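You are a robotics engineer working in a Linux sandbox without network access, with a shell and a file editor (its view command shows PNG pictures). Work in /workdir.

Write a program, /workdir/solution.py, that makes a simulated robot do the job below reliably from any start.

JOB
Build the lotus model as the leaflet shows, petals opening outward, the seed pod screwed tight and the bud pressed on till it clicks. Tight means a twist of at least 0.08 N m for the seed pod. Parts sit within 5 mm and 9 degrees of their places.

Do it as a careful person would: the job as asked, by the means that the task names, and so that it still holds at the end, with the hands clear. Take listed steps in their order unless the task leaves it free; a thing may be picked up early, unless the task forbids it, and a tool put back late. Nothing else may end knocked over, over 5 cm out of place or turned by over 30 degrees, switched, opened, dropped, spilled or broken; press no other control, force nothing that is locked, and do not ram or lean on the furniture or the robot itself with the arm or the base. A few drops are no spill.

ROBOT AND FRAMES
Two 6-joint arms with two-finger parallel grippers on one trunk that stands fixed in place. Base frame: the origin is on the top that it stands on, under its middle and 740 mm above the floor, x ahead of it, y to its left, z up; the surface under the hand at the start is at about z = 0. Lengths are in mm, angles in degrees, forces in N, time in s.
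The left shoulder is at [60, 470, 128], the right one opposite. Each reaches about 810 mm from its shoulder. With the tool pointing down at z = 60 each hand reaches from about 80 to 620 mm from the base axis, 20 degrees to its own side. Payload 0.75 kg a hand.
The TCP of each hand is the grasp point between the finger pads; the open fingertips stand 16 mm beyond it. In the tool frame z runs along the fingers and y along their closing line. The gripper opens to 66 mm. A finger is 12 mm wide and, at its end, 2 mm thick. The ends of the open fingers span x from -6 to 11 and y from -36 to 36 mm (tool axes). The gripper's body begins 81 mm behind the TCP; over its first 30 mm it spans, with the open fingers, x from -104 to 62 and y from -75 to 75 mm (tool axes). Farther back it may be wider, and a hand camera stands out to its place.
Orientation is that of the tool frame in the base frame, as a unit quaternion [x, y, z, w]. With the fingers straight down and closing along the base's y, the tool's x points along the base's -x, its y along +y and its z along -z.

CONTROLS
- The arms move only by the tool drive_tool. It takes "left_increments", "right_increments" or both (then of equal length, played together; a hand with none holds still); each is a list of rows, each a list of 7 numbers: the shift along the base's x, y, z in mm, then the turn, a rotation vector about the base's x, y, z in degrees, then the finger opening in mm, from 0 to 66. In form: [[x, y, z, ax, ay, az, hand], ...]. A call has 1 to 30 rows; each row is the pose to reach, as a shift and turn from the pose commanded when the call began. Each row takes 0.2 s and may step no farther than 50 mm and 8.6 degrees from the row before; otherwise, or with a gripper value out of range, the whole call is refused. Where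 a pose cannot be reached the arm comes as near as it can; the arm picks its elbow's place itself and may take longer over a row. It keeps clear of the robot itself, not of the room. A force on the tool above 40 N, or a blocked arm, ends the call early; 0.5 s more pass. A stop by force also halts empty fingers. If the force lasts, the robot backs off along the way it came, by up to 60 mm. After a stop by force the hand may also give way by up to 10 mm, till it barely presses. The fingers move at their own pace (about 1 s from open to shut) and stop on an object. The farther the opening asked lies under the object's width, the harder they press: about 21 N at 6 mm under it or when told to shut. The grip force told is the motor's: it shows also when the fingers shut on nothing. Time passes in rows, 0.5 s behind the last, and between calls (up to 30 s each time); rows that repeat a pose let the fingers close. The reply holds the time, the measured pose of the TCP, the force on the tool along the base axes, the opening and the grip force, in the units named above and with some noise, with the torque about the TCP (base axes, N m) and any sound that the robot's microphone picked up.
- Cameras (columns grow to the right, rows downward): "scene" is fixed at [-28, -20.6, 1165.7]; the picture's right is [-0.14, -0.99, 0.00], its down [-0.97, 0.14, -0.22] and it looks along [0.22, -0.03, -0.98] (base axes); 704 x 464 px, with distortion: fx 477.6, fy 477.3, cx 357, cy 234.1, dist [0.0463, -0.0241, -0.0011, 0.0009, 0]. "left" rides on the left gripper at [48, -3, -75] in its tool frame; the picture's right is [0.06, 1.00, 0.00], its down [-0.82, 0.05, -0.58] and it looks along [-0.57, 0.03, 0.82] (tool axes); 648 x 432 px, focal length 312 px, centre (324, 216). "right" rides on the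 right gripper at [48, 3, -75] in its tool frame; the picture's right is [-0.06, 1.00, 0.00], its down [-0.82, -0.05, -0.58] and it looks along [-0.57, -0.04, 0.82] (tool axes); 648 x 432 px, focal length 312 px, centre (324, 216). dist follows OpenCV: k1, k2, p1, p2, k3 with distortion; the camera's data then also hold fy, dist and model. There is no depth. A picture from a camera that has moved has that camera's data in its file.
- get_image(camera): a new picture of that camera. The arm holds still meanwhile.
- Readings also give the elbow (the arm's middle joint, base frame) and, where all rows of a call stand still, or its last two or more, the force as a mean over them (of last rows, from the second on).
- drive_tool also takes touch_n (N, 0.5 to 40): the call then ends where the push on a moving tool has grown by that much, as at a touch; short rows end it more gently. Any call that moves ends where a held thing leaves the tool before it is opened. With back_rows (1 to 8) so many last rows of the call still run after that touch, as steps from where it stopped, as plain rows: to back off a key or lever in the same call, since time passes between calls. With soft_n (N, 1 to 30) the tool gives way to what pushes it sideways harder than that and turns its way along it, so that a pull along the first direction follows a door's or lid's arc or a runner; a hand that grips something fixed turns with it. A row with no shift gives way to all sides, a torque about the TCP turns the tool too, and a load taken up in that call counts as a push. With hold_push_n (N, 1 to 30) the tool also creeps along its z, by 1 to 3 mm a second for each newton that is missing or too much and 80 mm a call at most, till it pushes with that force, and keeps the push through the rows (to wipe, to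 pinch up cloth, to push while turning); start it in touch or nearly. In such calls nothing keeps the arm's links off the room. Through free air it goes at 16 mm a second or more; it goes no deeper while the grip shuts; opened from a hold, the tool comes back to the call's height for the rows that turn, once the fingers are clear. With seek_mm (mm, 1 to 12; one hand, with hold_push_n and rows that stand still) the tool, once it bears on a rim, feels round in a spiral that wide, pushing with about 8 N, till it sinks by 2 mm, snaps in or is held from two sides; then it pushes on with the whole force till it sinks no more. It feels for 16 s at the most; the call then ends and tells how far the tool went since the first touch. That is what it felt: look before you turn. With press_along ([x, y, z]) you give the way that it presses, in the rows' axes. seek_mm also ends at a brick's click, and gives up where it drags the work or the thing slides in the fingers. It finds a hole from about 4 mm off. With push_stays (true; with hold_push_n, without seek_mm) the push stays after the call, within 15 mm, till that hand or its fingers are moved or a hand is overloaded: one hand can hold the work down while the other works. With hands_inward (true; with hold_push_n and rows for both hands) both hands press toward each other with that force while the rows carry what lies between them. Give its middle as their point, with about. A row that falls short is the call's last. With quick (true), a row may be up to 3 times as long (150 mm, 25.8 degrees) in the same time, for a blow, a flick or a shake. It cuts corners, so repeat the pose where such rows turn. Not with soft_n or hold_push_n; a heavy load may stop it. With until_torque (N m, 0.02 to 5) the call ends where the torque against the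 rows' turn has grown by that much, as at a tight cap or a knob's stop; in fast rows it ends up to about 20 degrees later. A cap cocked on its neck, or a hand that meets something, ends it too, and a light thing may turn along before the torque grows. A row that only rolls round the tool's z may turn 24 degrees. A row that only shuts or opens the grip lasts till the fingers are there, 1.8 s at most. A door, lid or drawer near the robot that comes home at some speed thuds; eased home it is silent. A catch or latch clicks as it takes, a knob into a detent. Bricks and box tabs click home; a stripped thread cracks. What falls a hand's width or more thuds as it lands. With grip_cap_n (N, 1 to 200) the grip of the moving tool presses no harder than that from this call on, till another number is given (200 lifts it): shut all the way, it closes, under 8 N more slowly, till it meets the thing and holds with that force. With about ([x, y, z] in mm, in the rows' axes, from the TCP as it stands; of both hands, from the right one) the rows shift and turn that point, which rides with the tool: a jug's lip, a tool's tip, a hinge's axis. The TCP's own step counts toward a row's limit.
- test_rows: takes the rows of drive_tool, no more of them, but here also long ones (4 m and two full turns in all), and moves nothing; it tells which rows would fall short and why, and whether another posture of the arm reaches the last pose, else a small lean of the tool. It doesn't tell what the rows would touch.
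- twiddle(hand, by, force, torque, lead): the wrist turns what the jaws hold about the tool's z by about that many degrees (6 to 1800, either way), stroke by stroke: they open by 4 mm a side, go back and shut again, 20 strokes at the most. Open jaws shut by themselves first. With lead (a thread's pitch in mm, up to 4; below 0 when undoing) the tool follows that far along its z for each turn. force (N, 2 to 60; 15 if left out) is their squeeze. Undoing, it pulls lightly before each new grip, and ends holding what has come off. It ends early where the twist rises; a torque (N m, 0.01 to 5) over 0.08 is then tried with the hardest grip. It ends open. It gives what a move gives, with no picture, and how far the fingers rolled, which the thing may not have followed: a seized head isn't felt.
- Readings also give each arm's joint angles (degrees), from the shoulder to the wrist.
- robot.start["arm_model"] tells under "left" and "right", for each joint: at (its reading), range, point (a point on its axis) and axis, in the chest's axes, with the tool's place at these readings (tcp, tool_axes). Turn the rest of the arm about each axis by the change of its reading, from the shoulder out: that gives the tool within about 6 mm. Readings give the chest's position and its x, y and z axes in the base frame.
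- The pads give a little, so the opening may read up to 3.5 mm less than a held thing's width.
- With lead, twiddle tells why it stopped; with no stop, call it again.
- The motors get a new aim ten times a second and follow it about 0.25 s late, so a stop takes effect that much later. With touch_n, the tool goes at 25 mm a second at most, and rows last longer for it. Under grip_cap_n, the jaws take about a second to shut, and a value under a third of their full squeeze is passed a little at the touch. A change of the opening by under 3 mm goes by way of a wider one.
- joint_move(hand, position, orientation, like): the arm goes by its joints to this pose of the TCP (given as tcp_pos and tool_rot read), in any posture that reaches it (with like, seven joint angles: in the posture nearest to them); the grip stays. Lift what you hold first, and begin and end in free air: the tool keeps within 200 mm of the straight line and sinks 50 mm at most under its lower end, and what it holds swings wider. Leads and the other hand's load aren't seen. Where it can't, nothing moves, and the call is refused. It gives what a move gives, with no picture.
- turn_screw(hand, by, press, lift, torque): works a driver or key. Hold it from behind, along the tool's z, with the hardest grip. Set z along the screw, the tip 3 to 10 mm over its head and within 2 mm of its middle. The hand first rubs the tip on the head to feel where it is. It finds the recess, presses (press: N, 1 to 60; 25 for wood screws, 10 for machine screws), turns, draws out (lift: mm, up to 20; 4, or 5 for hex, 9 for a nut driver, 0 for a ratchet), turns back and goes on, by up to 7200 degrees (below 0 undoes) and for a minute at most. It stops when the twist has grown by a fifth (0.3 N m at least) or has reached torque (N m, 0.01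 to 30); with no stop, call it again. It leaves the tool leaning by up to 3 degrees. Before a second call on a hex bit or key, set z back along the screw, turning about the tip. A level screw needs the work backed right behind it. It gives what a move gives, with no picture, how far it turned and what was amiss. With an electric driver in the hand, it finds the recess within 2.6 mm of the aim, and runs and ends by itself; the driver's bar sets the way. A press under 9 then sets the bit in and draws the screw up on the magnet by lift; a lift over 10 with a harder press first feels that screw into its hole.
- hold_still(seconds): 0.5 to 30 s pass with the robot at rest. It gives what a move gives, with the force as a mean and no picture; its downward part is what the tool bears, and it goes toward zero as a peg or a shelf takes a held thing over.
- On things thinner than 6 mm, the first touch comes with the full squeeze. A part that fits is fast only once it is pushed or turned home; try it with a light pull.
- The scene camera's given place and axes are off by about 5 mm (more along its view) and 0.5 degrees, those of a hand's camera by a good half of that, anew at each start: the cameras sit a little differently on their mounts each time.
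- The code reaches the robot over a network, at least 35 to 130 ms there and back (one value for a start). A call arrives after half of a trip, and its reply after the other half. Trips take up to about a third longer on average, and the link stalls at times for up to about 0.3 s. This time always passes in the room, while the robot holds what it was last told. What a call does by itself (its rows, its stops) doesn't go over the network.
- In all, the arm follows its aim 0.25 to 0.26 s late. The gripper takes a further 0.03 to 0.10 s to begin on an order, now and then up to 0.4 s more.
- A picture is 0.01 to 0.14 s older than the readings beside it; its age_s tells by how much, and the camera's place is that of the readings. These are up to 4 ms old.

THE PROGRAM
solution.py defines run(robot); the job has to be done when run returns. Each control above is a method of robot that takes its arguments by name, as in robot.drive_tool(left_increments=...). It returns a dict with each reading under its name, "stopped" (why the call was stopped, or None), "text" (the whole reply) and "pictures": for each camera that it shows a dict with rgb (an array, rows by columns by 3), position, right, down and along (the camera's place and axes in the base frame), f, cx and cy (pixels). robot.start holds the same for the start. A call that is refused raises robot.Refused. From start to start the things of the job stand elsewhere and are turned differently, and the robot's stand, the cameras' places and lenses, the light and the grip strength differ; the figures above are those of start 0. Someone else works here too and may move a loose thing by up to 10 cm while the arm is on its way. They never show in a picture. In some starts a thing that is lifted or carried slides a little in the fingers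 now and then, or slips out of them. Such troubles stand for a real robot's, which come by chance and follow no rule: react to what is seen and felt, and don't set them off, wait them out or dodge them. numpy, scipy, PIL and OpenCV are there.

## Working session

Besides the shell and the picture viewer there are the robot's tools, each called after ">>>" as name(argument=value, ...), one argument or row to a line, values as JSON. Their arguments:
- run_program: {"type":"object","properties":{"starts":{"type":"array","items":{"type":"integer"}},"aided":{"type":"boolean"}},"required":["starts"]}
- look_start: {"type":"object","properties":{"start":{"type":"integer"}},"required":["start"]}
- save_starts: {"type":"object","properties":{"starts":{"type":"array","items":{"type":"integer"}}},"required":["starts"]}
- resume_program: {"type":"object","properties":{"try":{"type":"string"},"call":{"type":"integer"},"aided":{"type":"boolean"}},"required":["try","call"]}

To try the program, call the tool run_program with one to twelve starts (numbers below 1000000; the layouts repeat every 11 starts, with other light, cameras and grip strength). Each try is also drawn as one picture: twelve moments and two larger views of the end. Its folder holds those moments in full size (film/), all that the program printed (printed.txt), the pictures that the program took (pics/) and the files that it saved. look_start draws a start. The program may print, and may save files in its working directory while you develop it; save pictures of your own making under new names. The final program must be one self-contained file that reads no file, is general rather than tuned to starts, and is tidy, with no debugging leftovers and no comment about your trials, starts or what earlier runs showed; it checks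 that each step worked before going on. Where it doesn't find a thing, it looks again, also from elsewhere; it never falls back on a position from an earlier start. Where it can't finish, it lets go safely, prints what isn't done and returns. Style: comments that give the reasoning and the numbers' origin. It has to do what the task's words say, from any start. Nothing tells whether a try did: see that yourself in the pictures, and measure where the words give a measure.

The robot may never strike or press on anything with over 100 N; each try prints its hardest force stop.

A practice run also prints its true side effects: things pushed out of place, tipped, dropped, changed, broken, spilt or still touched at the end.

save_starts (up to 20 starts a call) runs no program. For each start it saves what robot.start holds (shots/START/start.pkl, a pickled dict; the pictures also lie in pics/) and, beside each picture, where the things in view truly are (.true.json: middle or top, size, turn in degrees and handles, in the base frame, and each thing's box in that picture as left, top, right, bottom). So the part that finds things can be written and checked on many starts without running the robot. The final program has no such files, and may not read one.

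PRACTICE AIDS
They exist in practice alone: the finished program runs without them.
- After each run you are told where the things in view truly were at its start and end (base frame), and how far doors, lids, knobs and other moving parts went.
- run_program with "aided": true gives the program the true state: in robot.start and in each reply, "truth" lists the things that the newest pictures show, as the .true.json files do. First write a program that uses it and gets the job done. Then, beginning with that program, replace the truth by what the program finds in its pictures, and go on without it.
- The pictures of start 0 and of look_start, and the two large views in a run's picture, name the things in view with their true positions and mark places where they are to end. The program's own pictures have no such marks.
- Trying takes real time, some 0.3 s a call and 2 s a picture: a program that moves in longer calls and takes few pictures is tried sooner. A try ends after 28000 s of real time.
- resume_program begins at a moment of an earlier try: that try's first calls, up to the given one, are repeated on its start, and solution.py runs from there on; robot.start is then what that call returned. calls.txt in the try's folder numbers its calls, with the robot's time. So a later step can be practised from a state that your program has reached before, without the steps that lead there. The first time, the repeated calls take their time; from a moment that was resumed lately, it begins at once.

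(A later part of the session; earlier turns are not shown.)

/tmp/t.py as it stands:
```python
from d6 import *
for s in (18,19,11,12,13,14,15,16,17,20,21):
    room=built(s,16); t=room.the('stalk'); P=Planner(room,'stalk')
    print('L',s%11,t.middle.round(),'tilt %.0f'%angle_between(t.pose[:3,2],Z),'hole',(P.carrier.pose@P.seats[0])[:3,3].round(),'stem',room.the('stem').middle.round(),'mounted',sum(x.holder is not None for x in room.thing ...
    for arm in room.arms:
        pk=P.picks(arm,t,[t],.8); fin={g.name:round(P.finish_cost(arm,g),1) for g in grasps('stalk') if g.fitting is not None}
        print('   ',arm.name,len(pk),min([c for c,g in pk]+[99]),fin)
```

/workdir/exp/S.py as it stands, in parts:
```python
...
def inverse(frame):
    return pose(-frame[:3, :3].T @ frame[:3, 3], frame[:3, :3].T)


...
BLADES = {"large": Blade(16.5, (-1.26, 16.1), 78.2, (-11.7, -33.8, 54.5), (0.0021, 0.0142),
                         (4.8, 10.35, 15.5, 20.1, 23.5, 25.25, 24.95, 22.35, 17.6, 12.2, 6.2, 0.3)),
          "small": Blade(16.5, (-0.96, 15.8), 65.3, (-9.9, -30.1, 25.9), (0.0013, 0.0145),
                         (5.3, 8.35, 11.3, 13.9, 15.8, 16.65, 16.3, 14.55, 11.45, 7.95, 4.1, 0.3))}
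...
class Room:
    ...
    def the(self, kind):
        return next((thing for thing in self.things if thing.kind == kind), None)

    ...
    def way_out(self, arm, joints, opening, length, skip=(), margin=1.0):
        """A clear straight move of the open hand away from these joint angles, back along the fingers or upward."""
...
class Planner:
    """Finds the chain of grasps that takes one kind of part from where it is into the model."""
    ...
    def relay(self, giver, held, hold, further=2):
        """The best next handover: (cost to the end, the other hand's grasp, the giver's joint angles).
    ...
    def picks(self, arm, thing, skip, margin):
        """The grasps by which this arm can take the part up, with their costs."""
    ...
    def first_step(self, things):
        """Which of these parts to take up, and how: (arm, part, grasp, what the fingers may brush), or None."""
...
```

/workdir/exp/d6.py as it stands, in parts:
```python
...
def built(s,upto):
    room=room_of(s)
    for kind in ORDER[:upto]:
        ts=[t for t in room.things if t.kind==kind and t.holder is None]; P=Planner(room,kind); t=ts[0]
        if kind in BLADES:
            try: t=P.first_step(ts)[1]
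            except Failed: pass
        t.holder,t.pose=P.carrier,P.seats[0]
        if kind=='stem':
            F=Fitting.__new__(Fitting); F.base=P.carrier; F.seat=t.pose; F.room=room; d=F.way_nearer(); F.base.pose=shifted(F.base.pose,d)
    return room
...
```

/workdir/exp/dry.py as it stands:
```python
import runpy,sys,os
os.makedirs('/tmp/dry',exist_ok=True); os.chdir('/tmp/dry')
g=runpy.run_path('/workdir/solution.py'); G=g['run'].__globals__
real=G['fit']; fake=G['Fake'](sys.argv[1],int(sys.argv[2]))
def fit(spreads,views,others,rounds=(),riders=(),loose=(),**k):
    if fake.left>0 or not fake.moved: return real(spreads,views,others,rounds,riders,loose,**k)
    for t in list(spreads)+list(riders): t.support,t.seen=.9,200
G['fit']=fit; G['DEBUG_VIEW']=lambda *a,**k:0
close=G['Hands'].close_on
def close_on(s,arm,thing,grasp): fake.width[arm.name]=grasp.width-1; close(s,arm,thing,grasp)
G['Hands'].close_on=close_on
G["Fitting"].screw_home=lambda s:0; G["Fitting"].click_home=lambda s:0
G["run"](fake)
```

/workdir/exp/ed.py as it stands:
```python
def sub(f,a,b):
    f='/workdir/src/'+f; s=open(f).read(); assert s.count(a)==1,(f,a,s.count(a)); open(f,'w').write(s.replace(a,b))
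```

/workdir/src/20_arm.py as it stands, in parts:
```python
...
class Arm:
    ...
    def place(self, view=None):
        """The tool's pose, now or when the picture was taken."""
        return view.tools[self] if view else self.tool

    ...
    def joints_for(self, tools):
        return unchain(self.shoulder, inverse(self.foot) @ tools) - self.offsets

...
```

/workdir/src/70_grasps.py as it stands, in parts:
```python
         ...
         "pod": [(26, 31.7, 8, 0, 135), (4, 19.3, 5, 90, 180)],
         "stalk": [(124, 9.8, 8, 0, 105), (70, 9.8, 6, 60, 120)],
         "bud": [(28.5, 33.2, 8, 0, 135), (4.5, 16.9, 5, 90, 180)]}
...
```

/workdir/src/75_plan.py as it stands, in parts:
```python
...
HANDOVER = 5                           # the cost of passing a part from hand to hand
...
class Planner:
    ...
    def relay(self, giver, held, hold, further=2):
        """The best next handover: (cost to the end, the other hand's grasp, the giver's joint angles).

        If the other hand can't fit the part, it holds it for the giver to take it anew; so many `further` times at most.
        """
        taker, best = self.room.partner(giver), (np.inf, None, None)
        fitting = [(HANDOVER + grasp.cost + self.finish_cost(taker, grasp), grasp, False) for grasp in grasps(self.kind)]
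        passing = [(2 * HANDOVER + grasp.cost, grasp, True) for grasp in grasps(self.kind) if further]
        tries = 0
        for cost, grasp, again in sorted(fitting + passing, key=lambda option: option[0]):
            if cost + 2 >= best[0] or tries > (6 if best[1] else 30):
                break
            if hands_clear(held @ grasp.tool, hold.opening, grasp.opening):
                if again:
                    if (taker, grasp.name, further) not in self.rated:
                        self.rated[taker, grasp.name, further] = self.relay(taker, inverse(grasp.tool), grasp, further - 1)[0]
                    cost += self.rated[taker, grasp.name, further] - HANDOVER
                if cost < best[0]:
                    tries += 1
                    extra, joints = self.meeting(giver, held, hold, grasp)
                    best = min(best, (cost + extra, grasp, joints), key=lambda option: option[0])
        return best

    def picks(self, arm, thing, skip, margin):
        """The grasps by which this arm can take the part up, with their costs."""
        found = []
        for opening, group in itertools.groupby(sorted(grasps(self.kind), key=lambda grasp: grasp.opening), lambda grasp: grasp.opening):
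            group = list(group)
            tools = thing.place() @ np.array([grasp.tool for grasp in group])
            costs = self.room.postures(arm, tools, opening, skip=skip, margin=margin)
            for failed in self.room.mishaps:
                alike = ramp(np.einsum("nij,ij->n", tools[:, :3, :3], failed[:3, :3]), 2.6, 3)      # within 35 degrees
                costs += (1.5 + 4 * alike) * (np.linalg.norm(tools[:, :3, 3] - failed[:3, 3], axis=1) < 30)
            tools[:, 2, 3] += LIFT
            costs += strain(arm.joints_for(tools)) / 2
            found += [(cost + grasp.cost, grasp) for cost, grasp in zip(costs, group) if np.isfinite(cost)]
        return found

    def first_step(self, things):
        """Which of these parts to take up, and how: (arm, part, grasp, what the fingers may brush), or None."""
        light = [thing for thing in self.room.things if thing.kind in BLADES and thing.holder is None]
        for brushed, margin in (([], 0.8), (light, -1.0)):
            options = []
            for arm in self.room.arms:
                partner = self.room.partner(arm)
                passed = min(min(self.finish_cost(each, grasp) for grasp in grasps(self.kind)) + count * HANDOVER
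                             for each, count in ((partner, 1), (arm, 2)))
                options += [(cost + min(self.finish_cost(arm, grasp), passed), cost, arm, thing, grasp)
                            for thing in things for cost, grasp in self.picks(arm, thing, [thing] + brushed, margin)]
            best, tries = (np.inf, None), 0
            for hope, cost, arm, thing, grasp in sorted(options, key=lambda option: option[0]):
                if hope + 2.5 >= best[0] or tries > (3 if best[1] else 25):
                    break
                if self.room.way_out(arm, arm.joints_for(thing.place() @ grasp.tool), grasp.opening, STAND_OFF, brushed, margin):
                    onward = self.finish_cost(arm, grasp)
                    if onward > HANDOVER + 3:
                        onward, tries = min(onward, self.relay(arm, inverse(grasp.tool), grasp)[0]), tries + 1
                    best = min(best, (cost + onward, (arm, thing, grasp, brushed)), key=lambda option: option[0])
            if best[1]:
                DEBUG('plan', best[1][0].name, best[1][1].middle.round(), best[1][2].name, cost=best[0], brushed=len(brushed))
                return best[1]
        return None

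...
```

```bash
cd /workdir/exp; export OMP_NUM_THREADS=1 OPENBLAS_NUM_THREADS=1; echo "PP=$PYTHONPATH"; sed -i 's/^    room=room_of(s)$/    room=room_of(s)/; s/            try: t=P.first_step(ts)\[1\]/            try: t=P.first_step(ts)[1]/; s/            except Failed: pass/            except (Failed,TypeError): pass/' d6.py; cp /tmp/t.py t.py; python3 t.py
```

```text
L 7 [ 448. -243.   83.] tilt 0 hole [479.  90.   7.] stem [369.  82.  64.] mounted 16
    left 0 99 {'round 0 0 0': inf, 'round 0 15 0': np.float64(0.1), 'round 0 30 0': np.float64(0.0)}
    right 256 0.0 {'round 0 0 0': inf, 'round 0 15 0': inf, 'round 0 30 0': inf}
L 8 [ 439. -243.   83.] tilt 0 hole [454.  59.   5.] stem [347.  83.  63.] mounted 16
    left 0 99 {'round 0 0 0': inf, 'round 0 15 0': np.float64(0.1), 'round 0 30 0': np.float64(0.0)}
    right 264 0.0 {'round 0 0 0': inf, 'round 0 15 0': inf, 'round 0 30 0': inf}
L 0 [ 391. -397.   83.] tilt 0 hole [284. -67.   7.] stem [ 183. -108.   64.] mounted 16
    left 0 99 {'round 0 0 0': inf, 'round 0 15 0': np.float64(0.3), 'round 0 30 0': np.float64(0.0)}
    right 278 0.0 {'round 0 0 0': np.float64(0.7), 'round 0 15 0': np.float64(0.1), 'round 0 30 0': np.float64(0.0)}
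L 1 [ 450. -244.   82.] tilt 0 hole [349. -32.   5.] stem [334.  77.  63.] mounted 16
    left 0 99 {'round 0 0 0': inf, 'round 0 15 0': np.float64(0.2), 'round 0 30 0': np.float64(0.0)}
    right 258 0.0 {'round 0 0 0': np.float64(0.7), 'round 0 15 0': np.float64(0.1), 'round 0 30 0': np.float64(0.0)}
L 2 [ 446. -342.   85.] tilt 0 hole [326. -98.   8.] stem [313.  11.  65.] mounted 16
    left 0 99 {'round 0 0 0': inf, 'round 0 15 0': inf, 'round 0 30 0': np.float64(0.1)}
    right 267 0.0 {'round 0 0 0': np.float64(0.7), 'round 0 15 0': np.float64(0.1), 'round 0 30 0': np.float64(0.0)}
L 3 [ 441. -249.   81.] tilt 0 hole [323. -37.   4.] stem [307.  71.  62.] mounted 16
    left 0 99 {'round 0 0 0': inf, 'round 0 15 0': np.float64(0.1), 'round 0 30 0': np.float64(0.0)}
    right 266 0.0 {'round 0 0 0': np.float64(0.7), 'round 0 15 0': np.float64(0.1), 'round 0 30 0': np.float64(0.0)}
L 4 [ 438. -249.   82.] tilt 0 hole [286.  65.   6.] stem [396.  69.  63.] mounted 16
    left 0 99 {'round 0 0 0': np.float64(0.7), 'round 0 15 0': np.float64(0.1), 'round 0 30 0': np.float64(0.0)}
    right 265 0.0 {'round 0 0 0': inf, 'round 0 15 0': np.float64(0.2), 'round 0 30 0': np.float64(0.0)}
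L 5 [ 445. -241.   84.] tilt 0 hole [195.  78.   6.] stem [304.  82.  64.] mounted 16
    left 0 99 {'round 0 0 0': np.float64(0.7), 'round 0 15 0': np.float64(0.1), 'round 0 30 0': np.float64(0.0)}
    right 257 0.0 {'round 0 0 0': inf, 'round 0 15 0': np.float64(0.1), 'round 0 30 0': np.float64(0.0)}
L 6 [ 450. -343.   81.] tilt 0 hole [ 349. -135.    5.] stem [337. -26.  63.] mounted 16
    left 0 99 {'round 0 0 0': inf, 'round 0 15 0': inf, 'round 0 30 0': inf}
    right 261 0.0 {'round 0 0 0': np.float64(0.7), 'round 0 15 0': np.float64(0.1), 'round 0 30 0': np.float64(0.0)}
L 9 [ 441. -344.   82.] tilt 0 hole [327. -95.   5.] stem [318.  14.  63.] mounted 16
    left 0 99 {'round 0 0 0': inf, 'round 0 15 0': inf, 'round 0 30 0': np.float64(0.1)}
    right 270 0.0 {'round 0 0 0': np.float64(0.7), 'round 0 15 0': np.float64(0.1), 'round 0 30 0': np.float64(0.0)}
L 10 [ 440. -293.   83.] tilt 0 hole [377. -67.   5.] stem [359.  41.  64.] mounted 16
    left 0 99 {'round 0 0 0': inf, 'round 0 15 0': inf, 'round 0 30 0': np.float64(0.1)}
    right 271 0.0 {'round 0 0 0': np.float64(0.7), 'round 0 15 0': np.float64(0.1), 'round 0 30 0': np.float64(0.0)}
```

```bash
cd /workdir/exp; export OMP_NUM_THREADS=1 OPENBLAS_NUM_THREADS=1; cat > t.py <<'E'
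from d6 import *
for s in (18,19):
    room=built(s,16); t=room.the('stalk'); P=Planner(room,'stalk')
    arm=room.arms[1]
    pk=sorted(P.picks(arm,t,[t],.8),key=lambda o:o[0]); seen={}
    for c,g in pk:
        if g.name not in seen:
            seen[g.name]=1
            r=[P.relay(arm,inverse(g.tool),g,f) for f in (0,1,2)]
            print(s,g.name,'%.1f'%c,bool(room.way_out(arm,arm.joints_for(t.place()@g.tool),g.opening,48,[],.8)),[(round(x[0],1),x[1] and x[1].name) for x in r])
    print(P.first_step([t]))
E
python3 t.py
```

```text
18 round 0 0 0 0.0 True [(inf, None), (inf, None), (inf, None)]
18 round 0 -90 0 0.0 True [(inf, None), (inf, None), (inf, None)]
18 round 0 90 0 0.0 True [(inf, None), (inf, None), (inf, None)]
18 round 0 -75 0 0.1 True [(inf, None), (inf, None), (inf, None)]
18 round 0 -15 0 0.1 True [(inf, None), (inf, None), (inf, None)]
18 round 0 15 0 0.1 True [(inf, None), (inf, None), (inf, None)]
18 round 0 75 0 0.1 True [(inf, None), (inf, None), (inf, None)]
18 round 0 -30 0 0.3 True [(inf, None), (inf, None), (inf, None)]
18 round 0 30 0 0.3 True [(inf, None), (inf, None), (inf, None)]
18 round 0 -60 0 0.3 True [(inf, None), (inf, None), (inf, None)]
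18 round 0 60 0 0.3 True [(inf, None), (inf, None), (inf, None)]
18 round 0 -45 0 0.3 True [(inf, None), (inf, None), (inf, None)]
18 round 0 45 0 0.3 True [(inf, None), (inf, None), (inf, None)]
18 round 0 105 0 0.7 True [(inf, None), (inf, None), (inf, None)]
18 round 1 90 0 1.0 True [(np.float64(5.7), 'round 0 15 0'), (np.float64(5.7), 'round 0 15 0'), (np.float64(5.7), 'round 0 15 0')]
18 round 1 75 0 1.1 True [(np.float64(5.8), 'round 0 15 0'), (np.float64(5.8), 'round 0 15 0'), (np.float64(5.8), 'round 0 15 0')]
18 round 1 -60 0 1.3 True [(np.float64(5.7), 'round 0 15 0'), (np.float64(5.7), 'round 0 15 0'), (np.float64(5.7), 'round 0 15 0')]
18 round 1 60 0 1.3 True [(inf, None), (inf, None), (np.float64(18.3), 'round 0 -90 0')]
None
19 round 0 0 0 0.0 True [(inf, None), (inf, None), (inf, None)]
19 round 0 -90 0 0.1 True [(inf, None), (inf, None), (inf, None)]
19 round 0 90 0 0.1 True [(inf, None), (inf, None), (inf, None)]
19 round 0 -75 0 0.1 True [(inf, None), (inf, None), (inf, None)]
19 round 0 -15 0 0.1 True [(inf, None), (inf, None), (inf, None)]
19 round 0 15 0 0.1 True [(inf, None), (inf, None), (inf, None)]
19 round 0 75 0 0.1 True [(inf, None), (inf, None), (inf, None)]
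19 round 0 -30 0 0.3 True [(inf, None), (inf, None), (inf, None)]
19 round 0 30 0 0.3 True [(inf, None), (inf, None), (inf, None)]
19 round 0 -60 0 0.3 True [(inf, None), (inf, None), (inf, None)]
19 round 0 60 0 0.3 True [(inf, None), (inf, None), (inf, None)]
19 round 0 -45 0 0.3 True [(inf, None), (inf, None), (inf, None)]
19 round 0 45 0 0.3 True [(inf, None), (inf, None), (inf, None)]
19 round 0 105 0 0.7 True [(inf, None), (inf, None), (inf, None)]
19 round 1 90 0 1.1 True [(np.float64(5.8), 'round 0 15 0'), (np.float64(5.8), 'round 0 15 0'), (np.float64(5.8), 'round 0 15 0')]
19 round 1 75 0 1.1 True [(np.float64(5.9), 'round 0 15 0'), (np.float64(5.9), 'round 0 15 0'), (np.float64(5.9), 'round 0 15 0')]
19 round 1 -60 0 1.3 True [(np.float64(5.7), 'round 0 15 0'), (np.float64(5.7), 'round 0 15 0'), (np.float64(5.7), 'round 0 15 0')]
19 round 1 60 0 1.3 True [(inf, None), (inf, None), (np.float64(18.4), 'round 0 -90 0')]
None
```

```bash
cd /workdir/exp; export OMP_NUM_THREADS=1 OPENBLAS_NUM_THREADS=1; cat > p.py <<'E'
from ed import sub
sub('75_plan.py','''                    if (taker, grasp.name, further) not in self.rated:
                        self.rated[taker, grasp.name, further] = self.relay(taker, inverse(grasp.tool), grasp, further - 1)[0]
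                    cost += self.rated[taker, grasp.name, further] - HANDOVER
''','''                    cost += self.relay_cost(taker, grasp, further - 1) - HANDOVER
''')
sub('75_plan.py','''    def picks(self, arm,''','''    def relay_cost(self, arm, grasp, further=2):
        if (arm, grasp.name, further) not in self.rated:
            self.rated[arm, grasp.name, further] = self.relay(arm, inverse(grasp.tool), grasp, further)[0]
        return self.rated[arm, grasp.name, further]

    def picks(self, arm,''')
sub('75_plan.py','''            best, tries = (np.inf, None), 0
''','''            best, relayed = (np.inf, None), set()
''')
sub('75_plan.py','''or tries > (3 if best[1] else 25):
                    break
                if self.room.way_out''','''or len(relayed) > (20 if kind_round else 3 if best[1] else 25):
                    break
                if self.room.way_out'''.replace("(20 if kind_round else 3 if best[1] else 25)","(5 if best[1] else 40)"))
sub('75_plan.py','''                        onward, tries = min(onward, self.relay(arm, inverse(grasp.tool), grasp)[0]), tries + 1
''','''                        onward = min(onward, self.relay_cost(arm, grasp))
                        relayed.add((arm, grasp.name))
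''')
sub('70_grasps.py','(70, 9.8, 6, 60, 120)]','(70, 9.8, 6, 60, 120), (14, 9.8, 6, 75, 180)]')
E
python3 p.py; cd ..; python3 build.py; cd exp;  (for s in 11 17 13 15 19 12; do V=1 python3 d3.py $s; done) > /tmp/a.txt 2>&1 & (for s in 21 20 14 16 18; do V=1 python3 d3.py $s; done) > /tmp/b.txt 2>&1; wait; cat /tmp/a.txt /tmp/b.txt | python3 -c "
import sys
for l in sys.stdin:
    p=l.strip().split('; '); print(p[0],'|',' | '.join(x for x in p[1:] if not x.startswith(('large','small')) or 'FAIL' in x))"
```

```text
L 0 12s leaf r r1,-150,0 > r0,30,0 l1.0 (2s) | stem l r0,15,30 l0.3 (1s) | drag [0. 0. 0.] | ring r r0,0,0 r0.0 (0s) | pod r r0,0,0 r0.0 (0s) | drag petal right [ 450. -352.    3.] by [ 38. -65.   0.] lean 40 (1s) | stalk r r0,15,0 r0.1 (1s) | bud r r0,75,0 r1.8 (1s)
L 6 17s leaf r r0,0,0 r0.0 (1s) | stem l r0,15,0 l0.0 (1s) | drag [-10. -17.   0.] | ring r r0,0,0 r0.0 (0s) | pod l r0,0,0 > r0,-90,0 > r1,-90,0 > r0,0,0 r0.1 (2s) | stalk r r0,15,0 r0.1 (0s) | bud r r0,60,0 r0.7 (1s)
L 2 35s leaf r r0,0,0 r0.0 (1s) | stem l r0,0,45 l0.2 (1s) | drag [-9.  5.  0.] | ring r r0,15,0 r0.2 (0s) | pod l r0,0,0 l0.1 (0s) | stalk r r0,15,0 r0.1 (1s) | bud r r0,30,0 r0.0 (1s)
L 4 14s leaf r r0,30,0 r1.5 (1s) | stem l r0,0,30 l0.2 (1s) | drag [-7.  7.  0.] | ring r r0,30,0 r0.8 (0s) | pod l r0,0,0 l0.0 (0s) | stalk r r0,30,0 r0.0 (0s) | bud r r0,-120,0 > r0,30,0 l0.0 (1s)
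L 8 15s leaf l r0,-15,0 l0.2 (1s) | stem l r0,0,0 l0.1 (1s) | drag [0. 0. 0.] | ring r r0,30,0 r0.8 (0s) | pod l r0,0,0 l0.0 (0s) | stalk r r0,90,0 > r1,-90,0 > r2,-90,0 > r0,15,0 l0.1 (3s) | bud r r0,45,0 r0.1 (0s)
L 1 12s leaf r r0,0,0 r0.0 (1s) | stem l r0,0,0 l0.1 (1s) | drag [0. 0. 0.] | ring r r0,30,0 r0.8 (0s) | pod l r0,105,0 > r1,-90,0 > r0,0,0 l0.0 (1s) | stalk r r0,15,0 r0.1 (0s) | bud l r0,45,0 l0.1 (0s)
L 10 15s leaf r r0,0,0 r0.0 (1s) | stem l r0,15,0 l0.0 (1s) | drag [-5.  9.  0.] | ring r r0,15,0 r0.5 (0s) | pod l r0,0,0 l0.1 (0s) | drag petal right [487. -53.   3.] by [-43. -25.   0.] lean 20 (1s) | stalk r r0,15,0 r0.1 (0s) | bud r r0,30,0 r0.0 (0s)
L 9 12s leaf r r0,0,0 r0.0 (1s) | stem l r0,15,0 l0.0 (1s) | drag [-35.  20.   0.] | ring r r0,15,0 r0.2 (0s) | pod l r0,-30,0 > r0,105,0 > r0,0,0 l0.1 (0s) | stalk r r0,15,0 r0.1 (0s) | bud r r0,30,0 r0.0 (0s)
L 3 16s leaf r r0,0,0 r0.0 (1s) | stem l r0,0,30 l0.1 (1s) | drag [0. 0. 0.] | ring r r0,15,0 r0.4 (0s) | pod l r0,90,0 > r1,-90,0 > r0,0,0 l0.0 (1s) | stalk r r0,15,0 r0.1 (1s) | bud l r0,30,0 l0.0 (0s)
L 5 11s leaf r r0,30,0 r1.0 (1s) | stem l r0,15,0 l0.0 (0s) | drag [0. 0. 0.] | ring r r0,30,0 r0.8 (0s) | pod l r0,0,0 l0.0 (0s) | stalk r r0,15,0 r0.1 (0s) | bud r r0,30,0 r0.0 (0s)
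L 7 12s leaf r r0,-30,0 r1.0 (1s) | stem l r0,0,0 l0.1 (1s) | drag [0. 0. 0.] | ring r r0,30,0 r0.8 (0s) | pod l r0,0,0 l0.0 (0s) | stalk r r0,90,0 > r1,-90,0 > r2,-90,0 > r0,15,0 l0.1 (2s) | bud l r0,30,0 l0.0 (1s)
```

```bash
cd /workdir/exp; export OMP_NUM_THREADS=1 OPENBLAS_NUM_THREADS=1; cat > p.py <<'E'
from ed import sub
sub('75_plan.py','(5 if best[1] else 40)','(4 if best[1] and self.kind in BLADES else 40)')
E
python3 p.py; cd ..; python3 build.py; cd exp;  (for s in 11 17 13 15 19 12; do V=1 python3 d3.py $s; done) > /tmp/a.txt 2>&1 & (for s in 21 20 14 16 18; do V=1 python3 d3.py $s; done) > /tmp/b.txt 2>&1; wait; cat /tmp/a.txt /tmp/b.txt | python3 -c "
import sys
for l in sys.stdin:
    p=l.strip().split('; '); print(p[0],'handovers',l.count('>'),'|',' | '.join(x for x in p[1:] if not x.startswith(('large','small','drag [')) and '>' in x or 'FAIL' in x))"
cd /workdir; sed -i "s/^real=G\['fit'\];/G['SURVEY']=G['SURVEY'][2:]\nreal=G['fit'];/; s/G\[\"Fitting\"\].click_home=lambda s:0/G[\"Fitting\"].click_home=lambda s:1/" exp/dry.py; python3 build.py exp/full.py; time python3 exp/dry.py 009_start11 63; grep -c . /tmp/dry/log.txt; grep -E "TROUBLE|drag |missing|Trace|Error|END" /tmp/dry/log.txt | cut -c1-200 | head -20
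```

```text
L 0 9s leaf r r1,-150,0 > r0,30,0 l1.0 (2s) handovers 16 | 
L 6 11s leaf r r0,0,0 r0.0 (1s) handovers 17 | pod r r0,-45,0 > r0,-105,0 > r0,0,0 r0.1 (2s)
L 2 21s leaf r r0,0,0 r0.0 (1s) handovers 16 | 
L 4 8s leaf r r0,30,0 r1.5 (1s) handovers 16 | bud r r0,-120,0 > r0,30,0 l0.0 (0s)
L 8 11s leaf l r0,-15,0 l0.2 (1s) handovers 14 | stalk r r1,90,0 > r0,15,0 l0.1 (3s)
L 1 9s leaf r r0,0,0 r0.0 (1s) handovers 16 | pod l r0,105,0 > r1,-90,0 > r0,0,0 l0.0 (1s)
L 10 15s leaf r r0,0,0 r0.0 (1s) handovers 17 | 
L 9 10s leaf r r0,0,0 r0.0 (1s) handovers 17 | pod l r0,-30,0 > r0,105,0 > r0,0,0 l0.1 (0s)
L 3 16s leaf r r0,0,0 r0.0 (1s) handovers 17 | pod l r0,90,0 > r1,-90,0 > r0,0,0 l0.0 (1s)
L 5 9s leaf r r0,30,0 r1.0 (1s) handovers 17 | 
L 7 13s leaf r r0,-30,0 r1.0 (1s) handovers 16 | stalk r r1,90,0 > r0,15,0 l0.1 (4s)
The lotus is built.
474
  63   104 found; missing []
 702   976 drag right [ 450. -352.    3.] [ 38. -65.   0.] cost=1.62
 720  1012 found; missing []
 847  1188 END cpu=71.79 mb=239
real	1m12.016s
user	1m10.781s
sys	0m1.088s
```

```bash
cd /workdir; cp solution.py exp/sol016.py; free -m | head -2
```

```text
               total        used        free      shared  buff/cache   available
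Mem:            3987         416        1949          13        1889        3570
```

>>> run_program(
  starts=[33,43,39,31,41,34,46,40],
)

```text
start 33: the program ran to its end; ended at 2054 s after 1220 calls; force stops 0; side effects: none; picture: runs/016_start33/film.png
truly, at the start (base frame, mm): blue pond base middle [216.0, -109.0, 13.0], turned 16.0 degrees; flower stem middle [363.0, 83.0, 70.0], turned -90.0 degrees; large petal middle [179.0, 48.0, 7.0], turned 43.0 degrees; large petal middle [496.0, 258.0, 3.0], turned -68.0 degrees; large petal middle [420.0, 359.0, 3.0], turned 1.0 degrees; large petal middle [56.0, 322.0, 3.0], turned 43.0 degrees; large petal middle [150.0, 143.0, 3.0], turned 65.0 degrees; small petal middle [394.0, -452.0, 10.0], turned -171.0 degrees; small petal middle [450.0, -350.0, 3.0], turned 29.0 degrees; small petal middle [226.0, -535.0, 5.0], turned 142.0 degrees; small petal middle [291.0, -498.0, 19.0], turned -112.0 degrees; small petal middle [281.0, -593.0, 3.0], turned -42.0 degrees; small petal middle [356.0, -574.0, 3.0], turned 142.0 degrees; yellow stamen ring middle [300.0, -332.0, 20.0], turned 25.0 degrees; bud stalk middle [391.0, -395.0, 84.0], turned -90.0 degrees; round lotus leaf middle [130.0, -313.0, 33.0], turned 150.0 degrees
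truly, at the end (base frame, mm): blue pond base middle [216.0, -109.0, 13.0], turned 16.0 degrees; flower stem middle [184.0, -105.0, 64.0], turned 136.0 degrees; large petal middle [167.0, -48.0, 117.0], turned 106.0 degrees; large petal middle [200.0, -163.0, 117.0], turned -74.0 degrees; large petal middle [242.0, -120.0, 117.0], turned -14.0 degrees; large petal middle [126.0, -91.0, 117.0], turned 166.0 degrees; large petal middle [225.0, -63.0, 117.0], turned 46.0 degrees; large petal middle [143.0, -149.0, 117.0], turned -134.0 degrees; small petal middle [160.0, -82.0, 124.0], turned 136.0 degrees; small petal middle [152.0, -115.0, 124.0], turned -164.0 degrees; small petal middle [208.0, -128.0, 124.0], turned -44.0 degrees; small petal middle [192.0, -73.0, 124.0], turned 76.0 degrees; small petal middle [176.0, -138.0, 124.0], turned -104.0 degrees; small petal middle [216.0, -96.0, 124.0], turned 16.0 degrees; yellow stamen ring middle [184.0, -106.0, 112.0], turned -2.0 degrees; bud stalk middle [285.0, -64.0, 78.0], turned -83.0 degrees
The lotus is built.

start 43: the program ran to its end; ended at 1148 s after 665 calls; force stops 0; side effects: none; picture: runs/016_start43/film.png
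truly, at the start (base frame, mm): blue pond base middle [355.0, 0.0, 13.0], turned -87.0 degrees; flower stem middle [368.0, 186.0, 66.0], turned -172.0 degrees; large petal middle [592.0, 357.0, 3.0], turned 114.0 degrees; large petal middle [299.0, 364.0, 12.0], turned -92.0 degrees; large petal middle [221.0, 47.0, 3.0], turned 99.0 degrees; large petal middle [487.0, 518.0, 3.0], turned 159.0 degrees; large petal middle [471.0, 360.0, 9.0], turned 125.0 degrees; large petal middle [263.0, 154.0, 11.0], turned -122.0 degrees; small petal middle [321.0, -280.0, 13.0], turned 112.0 degrees; small petal middle [183.0, -159.0, 3.0], turned 66.0 degrees; small petal middle [446.0, -465.0, 3.0], turned -85.0 degrees; small petal middle [490.0, -56.0, 3.0], turned 143.0 degrees; small petal middle [295.0, -222.0, 11.0], turned -134.0 degrees; small petal middle [212.0, -227.0, 7.0], turned 2.0 degrees; yellow stamen ring middle [188.0, -327.0, 12.0], turned -77.0 degrees; bud stalk middle [441.0, -295.0, 84.0], turned -90.0 degrees
truly, at the end (base frame, mm): blue pond base middle [355.0, 1.0, 13.0], turned -87.0 degrees; flower stem middle [365.0, 32.0, 64.0], turned -147.0 degrees; large petal middle [332.0, 81.0, 117.0], turned 123.0 degrees; large petal middle [280.0, 359.0, 11.0], turned -88.0 degrees; large petal middle [306.0, 28.0, 117.0], turned -177.0 degrees; large petal middle [392.0, 85.0, 117.0], turned 63.0 degrees; large petal middle [398.0, -18.0, 117.0], turned -57.0 degrees; large petal middle [338.0, -21.0, 117.0], turned -117.0 degrees; small petal middle [321.0, -280.0, 13.0], turned 112.0 degrees; small petal middle [183.0, -159.0, 3.0], turned 66.0 degrees; small petal middle [446.0, -465.0, 3.0], turned -85.0 degrees; small petal middle [490.0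, -56.0, 3.0], turned 143.0 degrees; small petal middle [295.0, -222.0, 11.0], turned -134.0 degrees; small petal middle [212.0, -227.0, 7.0], turned 2.0 degrees; yellow stamen ring middle [365.0, 32.0, 112.0], turned -176.0 degrees; bud stalk middle [441.0, -295.0, 84.0], turned -90.0 degrees
Stopped: the fingers did not get round the large petal.
Not done: not mounted: large petal (1); not mounted: small petal (6); not mounted: bud stalk (1); not mounted: bud (1).

start 39: the program ran to its end; ended at 1707 s after 1038 calls; force stops 0; side effects: none; picture: runs/016_start39/film.png
truly, at the start (base frame, mm): blue pond base middle [328.0, -40.0, 13.0], turned -90.0 degrees; flower stem middle [495.0, 368.0, 58.0], turned -153.0 degrees; large petal middle [187.0, 118.0, 3.0], turned -100.0 degrees; large petal middle [433.0, 56.0, 3.0], turned -13.0 degrees; large petal middle [126.0, 299.0, 3.0], turned -23.0 degrees; large petal middle [409.0, 431.0, 6.0], turned 98.0 degrees; large petal middle [425.0, 257.0, 11.0], turned 83.0 degrees; small petal middle [448.0, -164.0, 9.0], turned -128.0 degrees; small petal middle [199.0, -77.0, 3.0], turned 148.0 degrees; small petal middle [341.0, -289.0, 11.0], turned -136.0 degrees; small petal middle [204.0, -334.0, 3.0], turned -78.0 degrees; small petal middle [449.0, -457.0, 10.0], turned -163.0 degrees; small petal middle [380.0, -501.0, 7.0], turned 109.0 degrees; yellow stamen ring middle [522.0, -314.0, 12.0], turned -90.0 degrees; bud stalk middle [441.0, -345.0, 84.0], turned -90.0 degrees; round lotus leaf middle [196.0, -204.0, 33.0], turned -170.0 degrees
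truly, at the end (base frame, mm): blue pond base middle [328.0, -40.0, 13.0], turned -90.0 degrees; flower stem middle [340.0, -10.0, 64.0], turned 90.0 degrees; large petal middle [281.0, -10.0, 117.0], turned -180.0 degrees; large petal middle [310.0, 41.0, 117.0], turned 120.0 degrees; large petal middle [370.0, 41.0, 117.0], turned 60.0 degrees; large petal middle [400.0, -10.0, 117.0], turned 0.0 degrees; large petal middle [310.0, -62.0, 117.0], turned -120.0 degrees; large petal middle [370.0, -62.0, 117.0], turned -60.0 degrees; small petal middle [340.0, -43.0, 124.0], turned -90.0 degrees; small petal middle [311.0, 7.0, 124.0], turned 150.0 degrees; small petal middle [369.0, -27.0, 124.0], turned -30.0 degrees; small petal middle [369.0, 7.0, 124.0], turned 30.0 degrees; small petal middle [340.0, 23.0, 124.0], turned 90.0 degrees; small petal middle [311.0, -26.0, 124.0], turned -150.0 degrees; yellow stamen ring middle [340.0, -10.0, 112.0], turned -135.0 degrees; bud stalk middle [352.0, -119.0, 78.0], turned -124.0 degrees
The lotus is built.

start 31: the program ran to its end; ended at 1784 s after 1078 calls; force stops 0; side effects: none; picture: runs/016_start31/film.png
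truly, at the start (base frame, mm): blue pond base middle [340.0, -36.0, 13.0], turned -91.0 degrees; flower stem middle [512.0, 284.0, 58.0], turned -164.0 degrees; large petal middle [187.0, 214.0, 3.0], turned 82.0 degrees; large petal middle [298.0, 143.0, 11.0], turned -7.0 degrees; large petal middle [232.0, 395.0, 4.0], turned -105.0 degrees; large petal middle [601.0, 328.0, 3.0], turned -84.0 degrees; large petal middle [178.0, 107.0, 3.0], turned 103.0 degrees; large petal middle [418.0, 263.0, 11.0], turned 50.0 degrees; small petal middle [276.0, -237.0, 11.0], turned 144.0 degrees; small petal middle [314.0, -157.0, 21.0], turned 65.0 degrees; small petal middle [425.0, -445.0, 11.0], turned -92.0 degrees; small petal middle [503.0, -346.0, 3.0], turned -5.0 degrees; small petal middle [339.0, -532.0, 3.0], turned 33.0 degrees; small petal middle [222.0, -434.0, 3.0], turned -90.0 degrees; yellow stamen ring middle [567.0, -321.0, 12.0], turned 157.0 degrees; bud stalk middle [441.0, -345.0, 84.0], turned -90.0 degrees
truly, at the end (base frame, mm): blue pond base middle [327.0, -20.0, 13.0], turned -85.0 degrees; flower stem middle [336.0, 11.0, 64.0], turned 35.0 degrees; large petal middle [277.0, 7.0, 117.0], turned -175.0 degrees; large petal middle [302.0, 60.0, 117.0], turned 125.0 degrees; large petal middle [396.0, 16.0, 117.0], turned 5.0 degrees; large petal middle [362.0, 65.0, 117.0], turned 65.0 degrees; large petal middle [370.0, -38.0, 117.0], turned -55.0 degrees; large petal middle [311.0, -43.0, 117.0], turned -115.0 degrees; small petal middle [306.0, 26.0, 124.0], turned 155.0 degrees; small petal middle [366.0, -3.0, 124.0], turned -25.0 degrees; small petal middle [334.0, 44.0, 124.0], turned 95.0 degrees; small petal middle [309.0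, -7.0, 124.0], turned -145.0 degrees; small petal middle [339.0, -22.0, 124.0], turned -85.0 degrees; small petal middle [364.0, 30.0, 124.0], turned 35.0 degrees; yellow stamen ring middle [336.0, 11.0, 112.0], turned -130.0 degrees; bud stalk middle [357.0, -96.0, 78.0], turned -136.0 degrees
The lotus is built.

start 41: the program ran to its end; ended at 1652 s after 1001 calls; force stops 0; side effects: none; picture: runs/016_start41/film.png
truly, at the start (base frame, mm): blue pond base middle [375.0, 59.0, 13.0], turned -19.0 degrees; flower stem middle [454.0, 504.0, 58.0], turned -89.0 degrees; large petal middle [341.0, 593.0, 3.0], turned -58.0 degrees; large petal middle [300.0, 386.0, 41.0], turned 0.0 degrees; large petal middle [330.0, 277.0, 11.0], turned -85.0 degrees; large petal middle [197.0, 283.0, 3.0], turned -127.0 degrees; large petal middle [201.0, 376.0, 3.0], turned -154.0 degrees; large petal middle [459.0, 222.0, 9.0], turned -135.0 degrees; small petal middle [203.0, 68.0, 3.0], turned -23.0 degrees; small petal middle [212.0, -286.0, 3.0], turned -55.0 degrees; small petal middle [402.0, -93.0, 12.0], turned -26.0 degrees; small petal middle [387.0, -396.0, 8.0], turned 72.0 degrees; small petal middle [272.0, -400.0, 3.0], turned -34.0 degrees; small petal middle [393.0, -290.0, 19.0], turned 105.0 degrees; yellow stamen ring middle [593.0, -286.0, 12.0], turned -87.0 degrees; bud stalk middle [441.0, -245.0, 84.0], turned -90.0 degrees
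truly, at the end (base frame, mm): blue pond base middle [375.0, 59.0, 13.0], turned -19.0 degrees; flower stem middle [351.0, 81.0, 64.0], turned -139.0 degrees; large petal middle [331.0, 24.0, 117.0], turned -109.0 degrees; large petal middle [292.0, 69.0, 117.0], turned -169.0 degrees; large petal middle [390.0, 36.0, 117.0], turned -49.0 degrees; large petal middle [370.0, 137.0, 117.0], turned 71.0 degrees; large petal middle [312.0, 126.0, 117.0], turned 131.0 degrees; large petal middle [409.0, 92.0, 117.0], turned 11.0 degrees; small petal middle [326.0, 59.0, 124.0], turned -139.0 degrees; small petal middle [344.0, 113.0, 124.0], turned 101.0 degrees; small petal middle [356.0, 48.0, 124.0], turned -79.0 degrees; small petal middle [319.0, 91.0, 124.0], turned 161.0 degrees; small petal middle [376.0, 102.0, 124.0], turned 41.0 degrees; small petal middle [383.0, 72.0, 124.0], turned -19.0 degrees; yellow stamen ring middle [351.0, 81.0, 112.0], turned -65.0 degrees; bud stalk middle [458.0, 57.0, 78.0], turned -108.0 degrees
The lotus is built.

start 34: the program ran to its end; ended at 1790 s after 1102 calls; force stops 0; side effects: none; picture: runs/016_start34/film.png
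truly, at the start (base frame, mm): blue pond base middle [315.0, 46.0, 13.0], turned -89.0 degrees; flower stem middle [415.0, 285.0, 66.0], turned -96.0 degrees; large petal middle [357.0, 527.0, 7.0], turned -68.0 degrees; large petal middle [368.0, 402.0, 25.0], turned 37.0 degrees; large petal middle [188.0, 388.0, 3.0], turned -119.0 degrees; large petal middle [552.0, 416.0, 3.0], turned -69.0 degrees; large petal middle [123.0, 35.0, 3.0], turned -4.0 degrees; small petal middle [464.0, -369.0, 10.0], turned 138.0 degrees; small petal middle [482.0, -39.0, 3.0], turned -34.0 degrees; small petal middle [326.0, -440.0, 3.0], turned -34.0 degrees; small petal middle [477.0, -198.0, 9.0], turned 154.0 degrees; small petal middle [425.0, -138.0, 32.0], turned 157.0 degrees; small petal middle [395.0, -241.0, 18.0], turned -102.0 degrees; yellow stamen ring middle [166.0, -320.0, 12.0], turned 25.0 degrees; bud stalk middle [441.0, -245.0, 84.0], turned -90.0 degrees; round lotus leaf middle [525.0, -287.0, 33.0], turned -95.0 degrees
truly, at the end (base frame, mm): blue pond base middle [315.0, 46.0, 13.0], turned -89.0 degrees; flower stem middle [326.0, 77.0, 64.0], turned 151.0 degrees; large petal middle [297.0, 25.0, 117.0], turned -119.0 degrees; large petal middle [296.0, 128.0, 117.0], turned 121.0 degrees; large petal middle [385.0, 78.0, 117.0], turned 1.0 degrees; large petal middle [267.0, 76.0, 117.0], turned -179.0 degrees; large petal middle [355.0, 129.0, 117.0], turned 61.0 degrees; large petal middle [357.0, 26.0, 117.0], turned -59.0 degrees; small petal middle [297.0, 60.0, 124.0], turned -149.0 degrees; small petal middle [356.0, 62.0, 124.0], turned -29.0 degrees; small petal middle [326.0, 110.0, 124.0], turned 91.0 degrees; small petal middle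 [355.0, 93.0, 124.0], turned 31.0 degrees; small petal middle [297.0, 93.0, 124.0], turned 151.0 degrees; small petal middle [327.0, 43.0, 124.0], turned -89.0 degrees; yellow stamen ring middle [326.0, 77.0, 112.0], turned -76.0 degrees; bud stalk middle [341.0, -32.0, 78.0], turned -112.0 degrees
The lotus is built.

start 46: the program ran to its end; ended at 1647 s after 1001 calls; force stops 0; side effects: none; picture: runs/016_start46/film.png
truly, at the start (base frame, mm): blue pond base middle [307.0, -27.0, 13.0], turned -90.0 degrees; flower stem middle [183.0, -22.0, 58.0], turned -92.0 degrees; large petal middle [177.0, 359.0, 3.0], turned -17.0 degrees; large petal middle [287.0, 116.0, 11.0], turned -115.0 degrees; large petal middle [124.0, 161.0, 3.0], turned -10.0 degrees; large petal middle [432.0, 385.0, 11.0], turned 118.0 degrees; large petal middle [480.0, 97.0, 3.0], turned 93.0 degrees; large petal middle [164.0, 284.0, 3.0], turned -166.0 degrees; small petal middle [341.0, -516.0, 3.0], turned 82.0 degrees; small petal middle [288.0, -189.0, 11.0], turned -81.0 degrees; small petal middle [206.0, -460.0, 3.0], turned 85.0 degrees; small petal middle [278.0, -494.0, 3.0], turned -4.0 degrees; small petal middle [399.0, -358.0, 11.0], turned 86.0 degrees; small petal middle [492.0, -396.0, 7.0], turned -176.0 degrees; yellow stamen ring middle [98.0, -210.0, 12.0], turned -4.0 degrees; bud stalk middle [441.0, -345.0, 84.0], turned -90.0 degrees
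truly, at the end (base frame, mm): blue pond base middle [307.0, -27.0, 13.0], turned -90.0 degrees; flower stem middle [319.0, 3.0, 64.0], turned -90.0 degrees; large petal middle [289.0, 54.0, 117.0], turned 120.0 degrees; large petal middle [349.0, -49.0, 117.0], turned -60.0 degrees; large petal middle [379.0, 3.0, 117.0], turned 0.0 degrees; large petal middle [290.0, -49.0, 117.0], turned -120.0 degrees; large petal middle [349.0, 55.0, 117.0], turned 60.0 degrees; large petal middle [260.0, 3.0, 117.0], turned -180.0 degrees; small petal middle [291.0, 20.0, 124.0], turned 150.0 degrees; small petal middle [348.0, 19.0, 124.0], turned 30.0 degrees; small petal middle [319.0, -30.0, 124.0], turned -90.0 degrees; small petal middle [291.0, -14.0, 124.0], turned -150.0 degrees; small petal middle [348.0, -14.0, 124.0], turned -30.0 degrees; small petal middle [319.0, 36.0, 124.0], turned 90.0 degrees; yellow stamen ring middle [319.0, 3.0, 112.0], turned -66.0 degrees; bud stalk middle [331.0, -106.0, 78.0], turned -132.0 degrees
The lotus is built.

start 40: the program ran to its end; ended at 1728 s after 1007 calls; force stops 0; side effects: none; picture: runs/016_start40/film.png
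truly, at the start (base frame, mm): blue pond base middle [393.0, 66.0, 13.0], turned -3.0 degrees; flower stem middle [413.0, 233.0, 70.0], turned -90.0 degrees; large petal middle [530.0, 561.0, 3.0], turned 119.0 degrees; large petal middle [531.0, 376.0, 3.0], turned 134.0 degrees; large petal middle [337.0, 201.0, 10.0], turned -101.0 degrees; large petal middle [334.0, 601.0, 3.0], turned 75.0 degrees; large petal middle [396.0, 349.0, 18.0], turned 19.0 degrees; small petal middle [313.0, -240.0, 11.0], turned -88.0 degrees; small petal middle [226.0, 48.0, 3.0], turned 122.0 degrees; small petal middle [498.0, -225.0, 6.0], turned -169.0 degrees; small petal middle [333.0, -166.0, 11.0], turned -179.0 degrees; small petal middle [212.0, -369.0, 6.0], turned 29.0 degrees; small petal middle [198.0, -201.0, 3.0], turned -61.0 degrees; yellow stamen ring middle [231.0, -290.0, 16.0], turned 21.0 degrees; bud stalk middle [441.0, -245.0, 84.0], turned -90.0 degrees; round lotus leaf middle [458.0, -355.0, 41.0], turned -123.0 degrees
truly, at the end (base frame, mm): blue pond base middle [393.0, 66.0, 13.0], turned -3.0 degrees; flower stem middle [363.0, 80.0, 64.0], turned -122.0 degrees; large petal middle [313.0, 111.0, 117.0], turned 148.0 degrees; large petal middle [413.0, 48.0, 117.0], turned -32.0 degrees; large petal middle [311.0, 52.0, 117.0], turned -152.0 degrees; large petal middle [365.0, 139.0, 117.0], turned 88.0 degrees; large petal middle [361.0, 20.0, 117.0], turned -92.0 degrees; large petal middle [416.0, 108.0, 117.0], turned 28.0 degrees; small petal middle [379.0, 50.0, 124.0], turned -62.0 degrees; small petal middle [345.0, 52.0, 124.0], turned -122.0 degrees; small petal middle [348.0, 109.0, 124.0], turned 118.0 degrees; small petal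 middle [330.0, 81.0, 124.0], turned 178.0 degrees; small petal middle [396.0, 79.0, 124.0], turned -2.0 degrees; small petal middle [381.0, 108.0, 124.0], turned 58.0 degrees; yellow stamen ring middle [363.0, 80.0, 112.0], turned -77.0 degrees; bud stalk middle [473.0, 87.0, 78.0], turned -136.0 degrees
The lotus is built.
```

```bash
cd /workdir
for s in 33 43 39 31 41 34 46 40; do echo "== $s"; grep -E "TROUBLE|drag [lr]|failed|Trace|Error|END|twiddle|reply" runs/016_start$s/log.txt | sed 's/where=.*//' | cut -c1-170; done; python3 exp/st.py 016
```

```text
== 33
 293   555    reply drive_tool stopped in row 9 (right hand): the torque grew by the amount asked; the commanded pose is now the measured one {'stopped in row 9 (right ha
 296   568    reply twiddle the twist at the wrist rose to the torque asked for {'fingers rolled': 12.0, 'strokes': 2}
 296   568   twiddle the twist at the wrist rose to the torque asked for
 403   728    reply drive_tool stopped in row 13 (left hand): the held thing left the tool; the commanded pose is now the measured one {'stopped in row 13 (left hand)': '
 403   728 TROUBLE a move was cut short (stopped in row 13 (left hand): the held thing left the tool; the commanded pose is now the measured one) 
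 559   970 drag left [178.  46.   6.] [50.  0.  0.] cost=7.14
 593  1036 TROUBLE the fingers did not close on the large petal 
 610  1055 TROUBLE the fingers did not close on the large petal 
 626  1073 TROUBLE the fingers did not close on the large petal 
 631  1080 drag left [227.  43.   5.] [-22.  12.   0.] cost=13.09
 670  1151 TROUBLE the large petal is not where it was 
1021  1716 drag right [ 451. -352.    3.] [ 38. -65.   0.] cost=0.73
1039  1756 TROUBLE no way was found to take up the small petal 
1043  1760 drag right [ 455. -358.    3.] [ 25. -43.   0.] cost=0.45
1138  1924 TROUBLE the base is not where it was 
1203  2021    reply drive_tool None {'heard': 'snap'}
1220  2054 END cpu=155.16 mb=246
== 43
 265   513    reply drive_tool stopped in row 14 (left hand): the torque grew by the amount asked; the commanded pose is now the measured one {'stopped in row 14 (left ha
 268   526    reply twiddle the twist at the wrist rose to the torque asked for {'fingers rolled': 12.0, 'strokes': 2}
 268   526   twiddle the twist at the wrist rose to the torque asked for
 552   962 TROUBLE the fingers did not get round the large petal 
 566   983 TROUBLE the fingers did not get round the large petal 
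 584  1010    reply drive_tool stopped in row 2 (left hand): the held thing left the tool; the commanded pose is now the measured one {'stopped in row 2 (left hand)': 'th
 584  1010 TROUBLE a move was cut short (stopped in row 2 (left hand): the held thing left the tool; the commanded pose is now the measured one) 
 589  1016 drag left [295. 364.  11.] [ 0. 50.  0.] cost=0.0
 591  1021 TROUBLE the large petal is not where it was 
 614  1062 TROUBLE the fingers did not get round the large petal 
 626  1081 TROUBLE the fingers did not get round the large petal 
 636  1099 TROUBLE the fingers did not get round the large petal 
 645  1114 TROUBLE the fingers did not get round the large petal 
 655  1132 TROUBLE the fingers did not get round the large petal 
 664  1144 TROUBLE the fingers did not get round the large petal 
 665  1148 END cpu=86.48 mb=247
== 39
 309   589    reply drive_tool stopped in row 16 (right hand): the torque grew by the amount asked; the commanded pose is now the measured one {'stopped in row 16 (right 
 312   603    reply twiddle the twist at the wrist rose to the torque asked for {'fingers rolled': 12.0, 'strokes': 2}
 312   603   twiddle the twist at the wrist rose to the torque asked for
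 547   961 drag left [439.  58.   2.] [25.  0.  0.] cost=0.06
1021  1676    reply drive_tool None {'heard': 'snap'}
1038  1706 END cpu=129.62 mb=243
== 31
 321   608    reply drive_tool stopped in row 15 (left hand): the torque grew by the amount asked; the commanded pose is now the measured one {'stopped in row 15 (left ha
 324   621    reply twiddle the twist at the wrist rose to the torque asked for {'fingers rolled': 12.0, 'strokes': 2}
 324   621   twiddle the twist at the wrist rose to the torque asked for
 648  1119 TROUBLE the small petal is not where it was 
1061  1753    reply drive_tool None {'heard': 'snap'}
1078  1784 END cpu=138.76 mb=247
== 41
 267   512    reply drive_tool stopped in row 6 (left hand): the torque grew by the amount asked; the commanded pose is now the measured one {'stopped in row 6 (left hand
 270   525    reply twiddle the twist at the wrist rose to the torque asked for {'fingers rolled': 8.0, 'strokes': 2}
 270   525   twiddle the twist at the wrist rose to the torque asked for
 554   964 TROUBLE the fingers did not get round the large petal 
 790  1320 TROUBLE the small petal is not where it was 
 861  1434 TROUBLE the fingers did not get round the small petal 
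 984  1624    reply drive_tool None {'heard': 'snap'}
1001  1652 END cpu=133.31 mb=248
== 34
 296   555    reply drive_tool stopped in row 15 (left hand): the torque grew by the amount asked; the commanded pose is now the measured one {'stopped in row 15 (left ha
 299   568    reply twiddle the twist at the wrist rose to the torque asked for {'fingers rolled': 12.0, 'strokes': 2}
 299   568   twiddle the twist at the wrist rose to the torque asked for
 585  1002    reply drive_tool None {'left hand out of reach, approached as far as the arm can': "row 3 (row 3: the arm would meet the robot's body; short by 4.0 mm and 0
 585  1002 TROUBLE a move was cut short (out of reach) 
 593  1014    reply drive_tool None {'left hand out of reach, approached as far as the arm can': "row 3 (row 3: the arm would meet the robot's body; short by 4.0 mm and 0
 593  1014 TROUBLE a move was cut short (out of reach) 
 603  1033    reply drive_tool None {'left hand out of reach, approached as far as the arm can': "row 3 (row 3: the arm would meet the robot's body; short by 9.0 mm and 0
 603  1033 TROUBLE a move was cut short (out of reach) 
 608  1039 drag left [196. 389.   1.] [ -0. -50.   0.] cost=0.43
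1085  1762    reply drive_tool None {'heard': 'snap'}
1102  1790 END cpu=137.22 mb=244
== 46
 266   503    reply drive_tool stopped in row 8 (left hand): the torque grew by the amount asked; the commanded pose is now the measured one {'stopped in row 8 (left hand
 269   516    reply twiddle the twist at the wrist rose to the torque asked for {'fingers rolled': 0.0, 'strokes': 2}
 269   516   twiddle the twist at the wrist rose to the torque asked for
 807  1340    reply drive_tool None {'right hand out of reach, approached as far as the arm can': "row 6 (row 6: the arm would meet the robot's body; short by 4.0 mm and 
 807  1340 TROUBLE a move was cut short (out of reach) 
 984  1618    reply drive_tool None {'heard': 'snap'}
1001  1647 END cpu=124.77 mb=245
== 40
 264   524    reply drive_tool stopped in row 4 (left hand): the torque grew by the amount asked; the commanded pose is now the measured one {'stopped in row 4 (left hand
 267   538    reply twiddle the twist at the wrist rose to the torque asked for {'fingers rolled': 8.0, 'strokes': 2}
 267   538   twiddle the twist at the wrist rose to the torque asked for
 422   776 TROUBLE the large petal is not where it was 
 990  1699    reply drive_tool None {'heard': 'snap'}
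1007  1728 END cpu=127.56 mb=255
('across', '3', '', '') 6 / 7 [] 1 cut
('across', '3', '', 'skew') 1 / 1 [] 0 cut
('across', '5', '', '') 19 / 27 ['43@542:the fingers did not get round the', '43@557:the fingers did not get round the', '43@605:the fingers did not get round the', '43@619:the fingers did not get round the', '43@631:the fingers did not get round the', '43@641:the fingers did not get round the', '43@650:the fingers did not get round the', '43@660:the fingers did not get round the'] 0 cut
('across', '5', '', 'skew') 3 / 4 [] 1 cut
('across', '8', '', '') 43 / 44 ['31@644:the small petal is not'] 0 cut
('across', '8', '', 'skew') 0 / 2 [] 2 cut
('flat', '1', '', '') 1 / 1 [] 0 cut
('round', '0', '', '') 44 / 44 [] 0 cut
('round', '1', '', '') 2 / 2 [] 0 cut
('tab', '2', '', '') 11 / 16 ['33@580:the fingers did not close on the', '33@598:the fingers did not close on the', '33@615:the fingers did not close on the', '41@786:the small petal is not'] 1 cut
('tab', '2', '!', '') 1 / 1 [] 0 cut
('tab', '5', '', '') 6 / 7 ['41@851:the fingers did not get round the'] 0 cut
('tab', '5', '!', '') 1 / 1 [] 0 cut
leaf 8 {1: 7, 2: 1}
stem 8 {1: 5, 2: 1, 3: 2}
ring 8 {1: 7, 5: 1}
pod 8 {1: 7, 2: 1}
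large 47 {1: 43, 2: 2, 3: 1, 4: 1}
small 42 {1: 37, 2: 2, 3: 1, 5: 1, 7: 1}
stalk 7 {1: 4, 2: 1, 3: 1, 5: 1}
bud 7 {1: 6, 3: 1}
```

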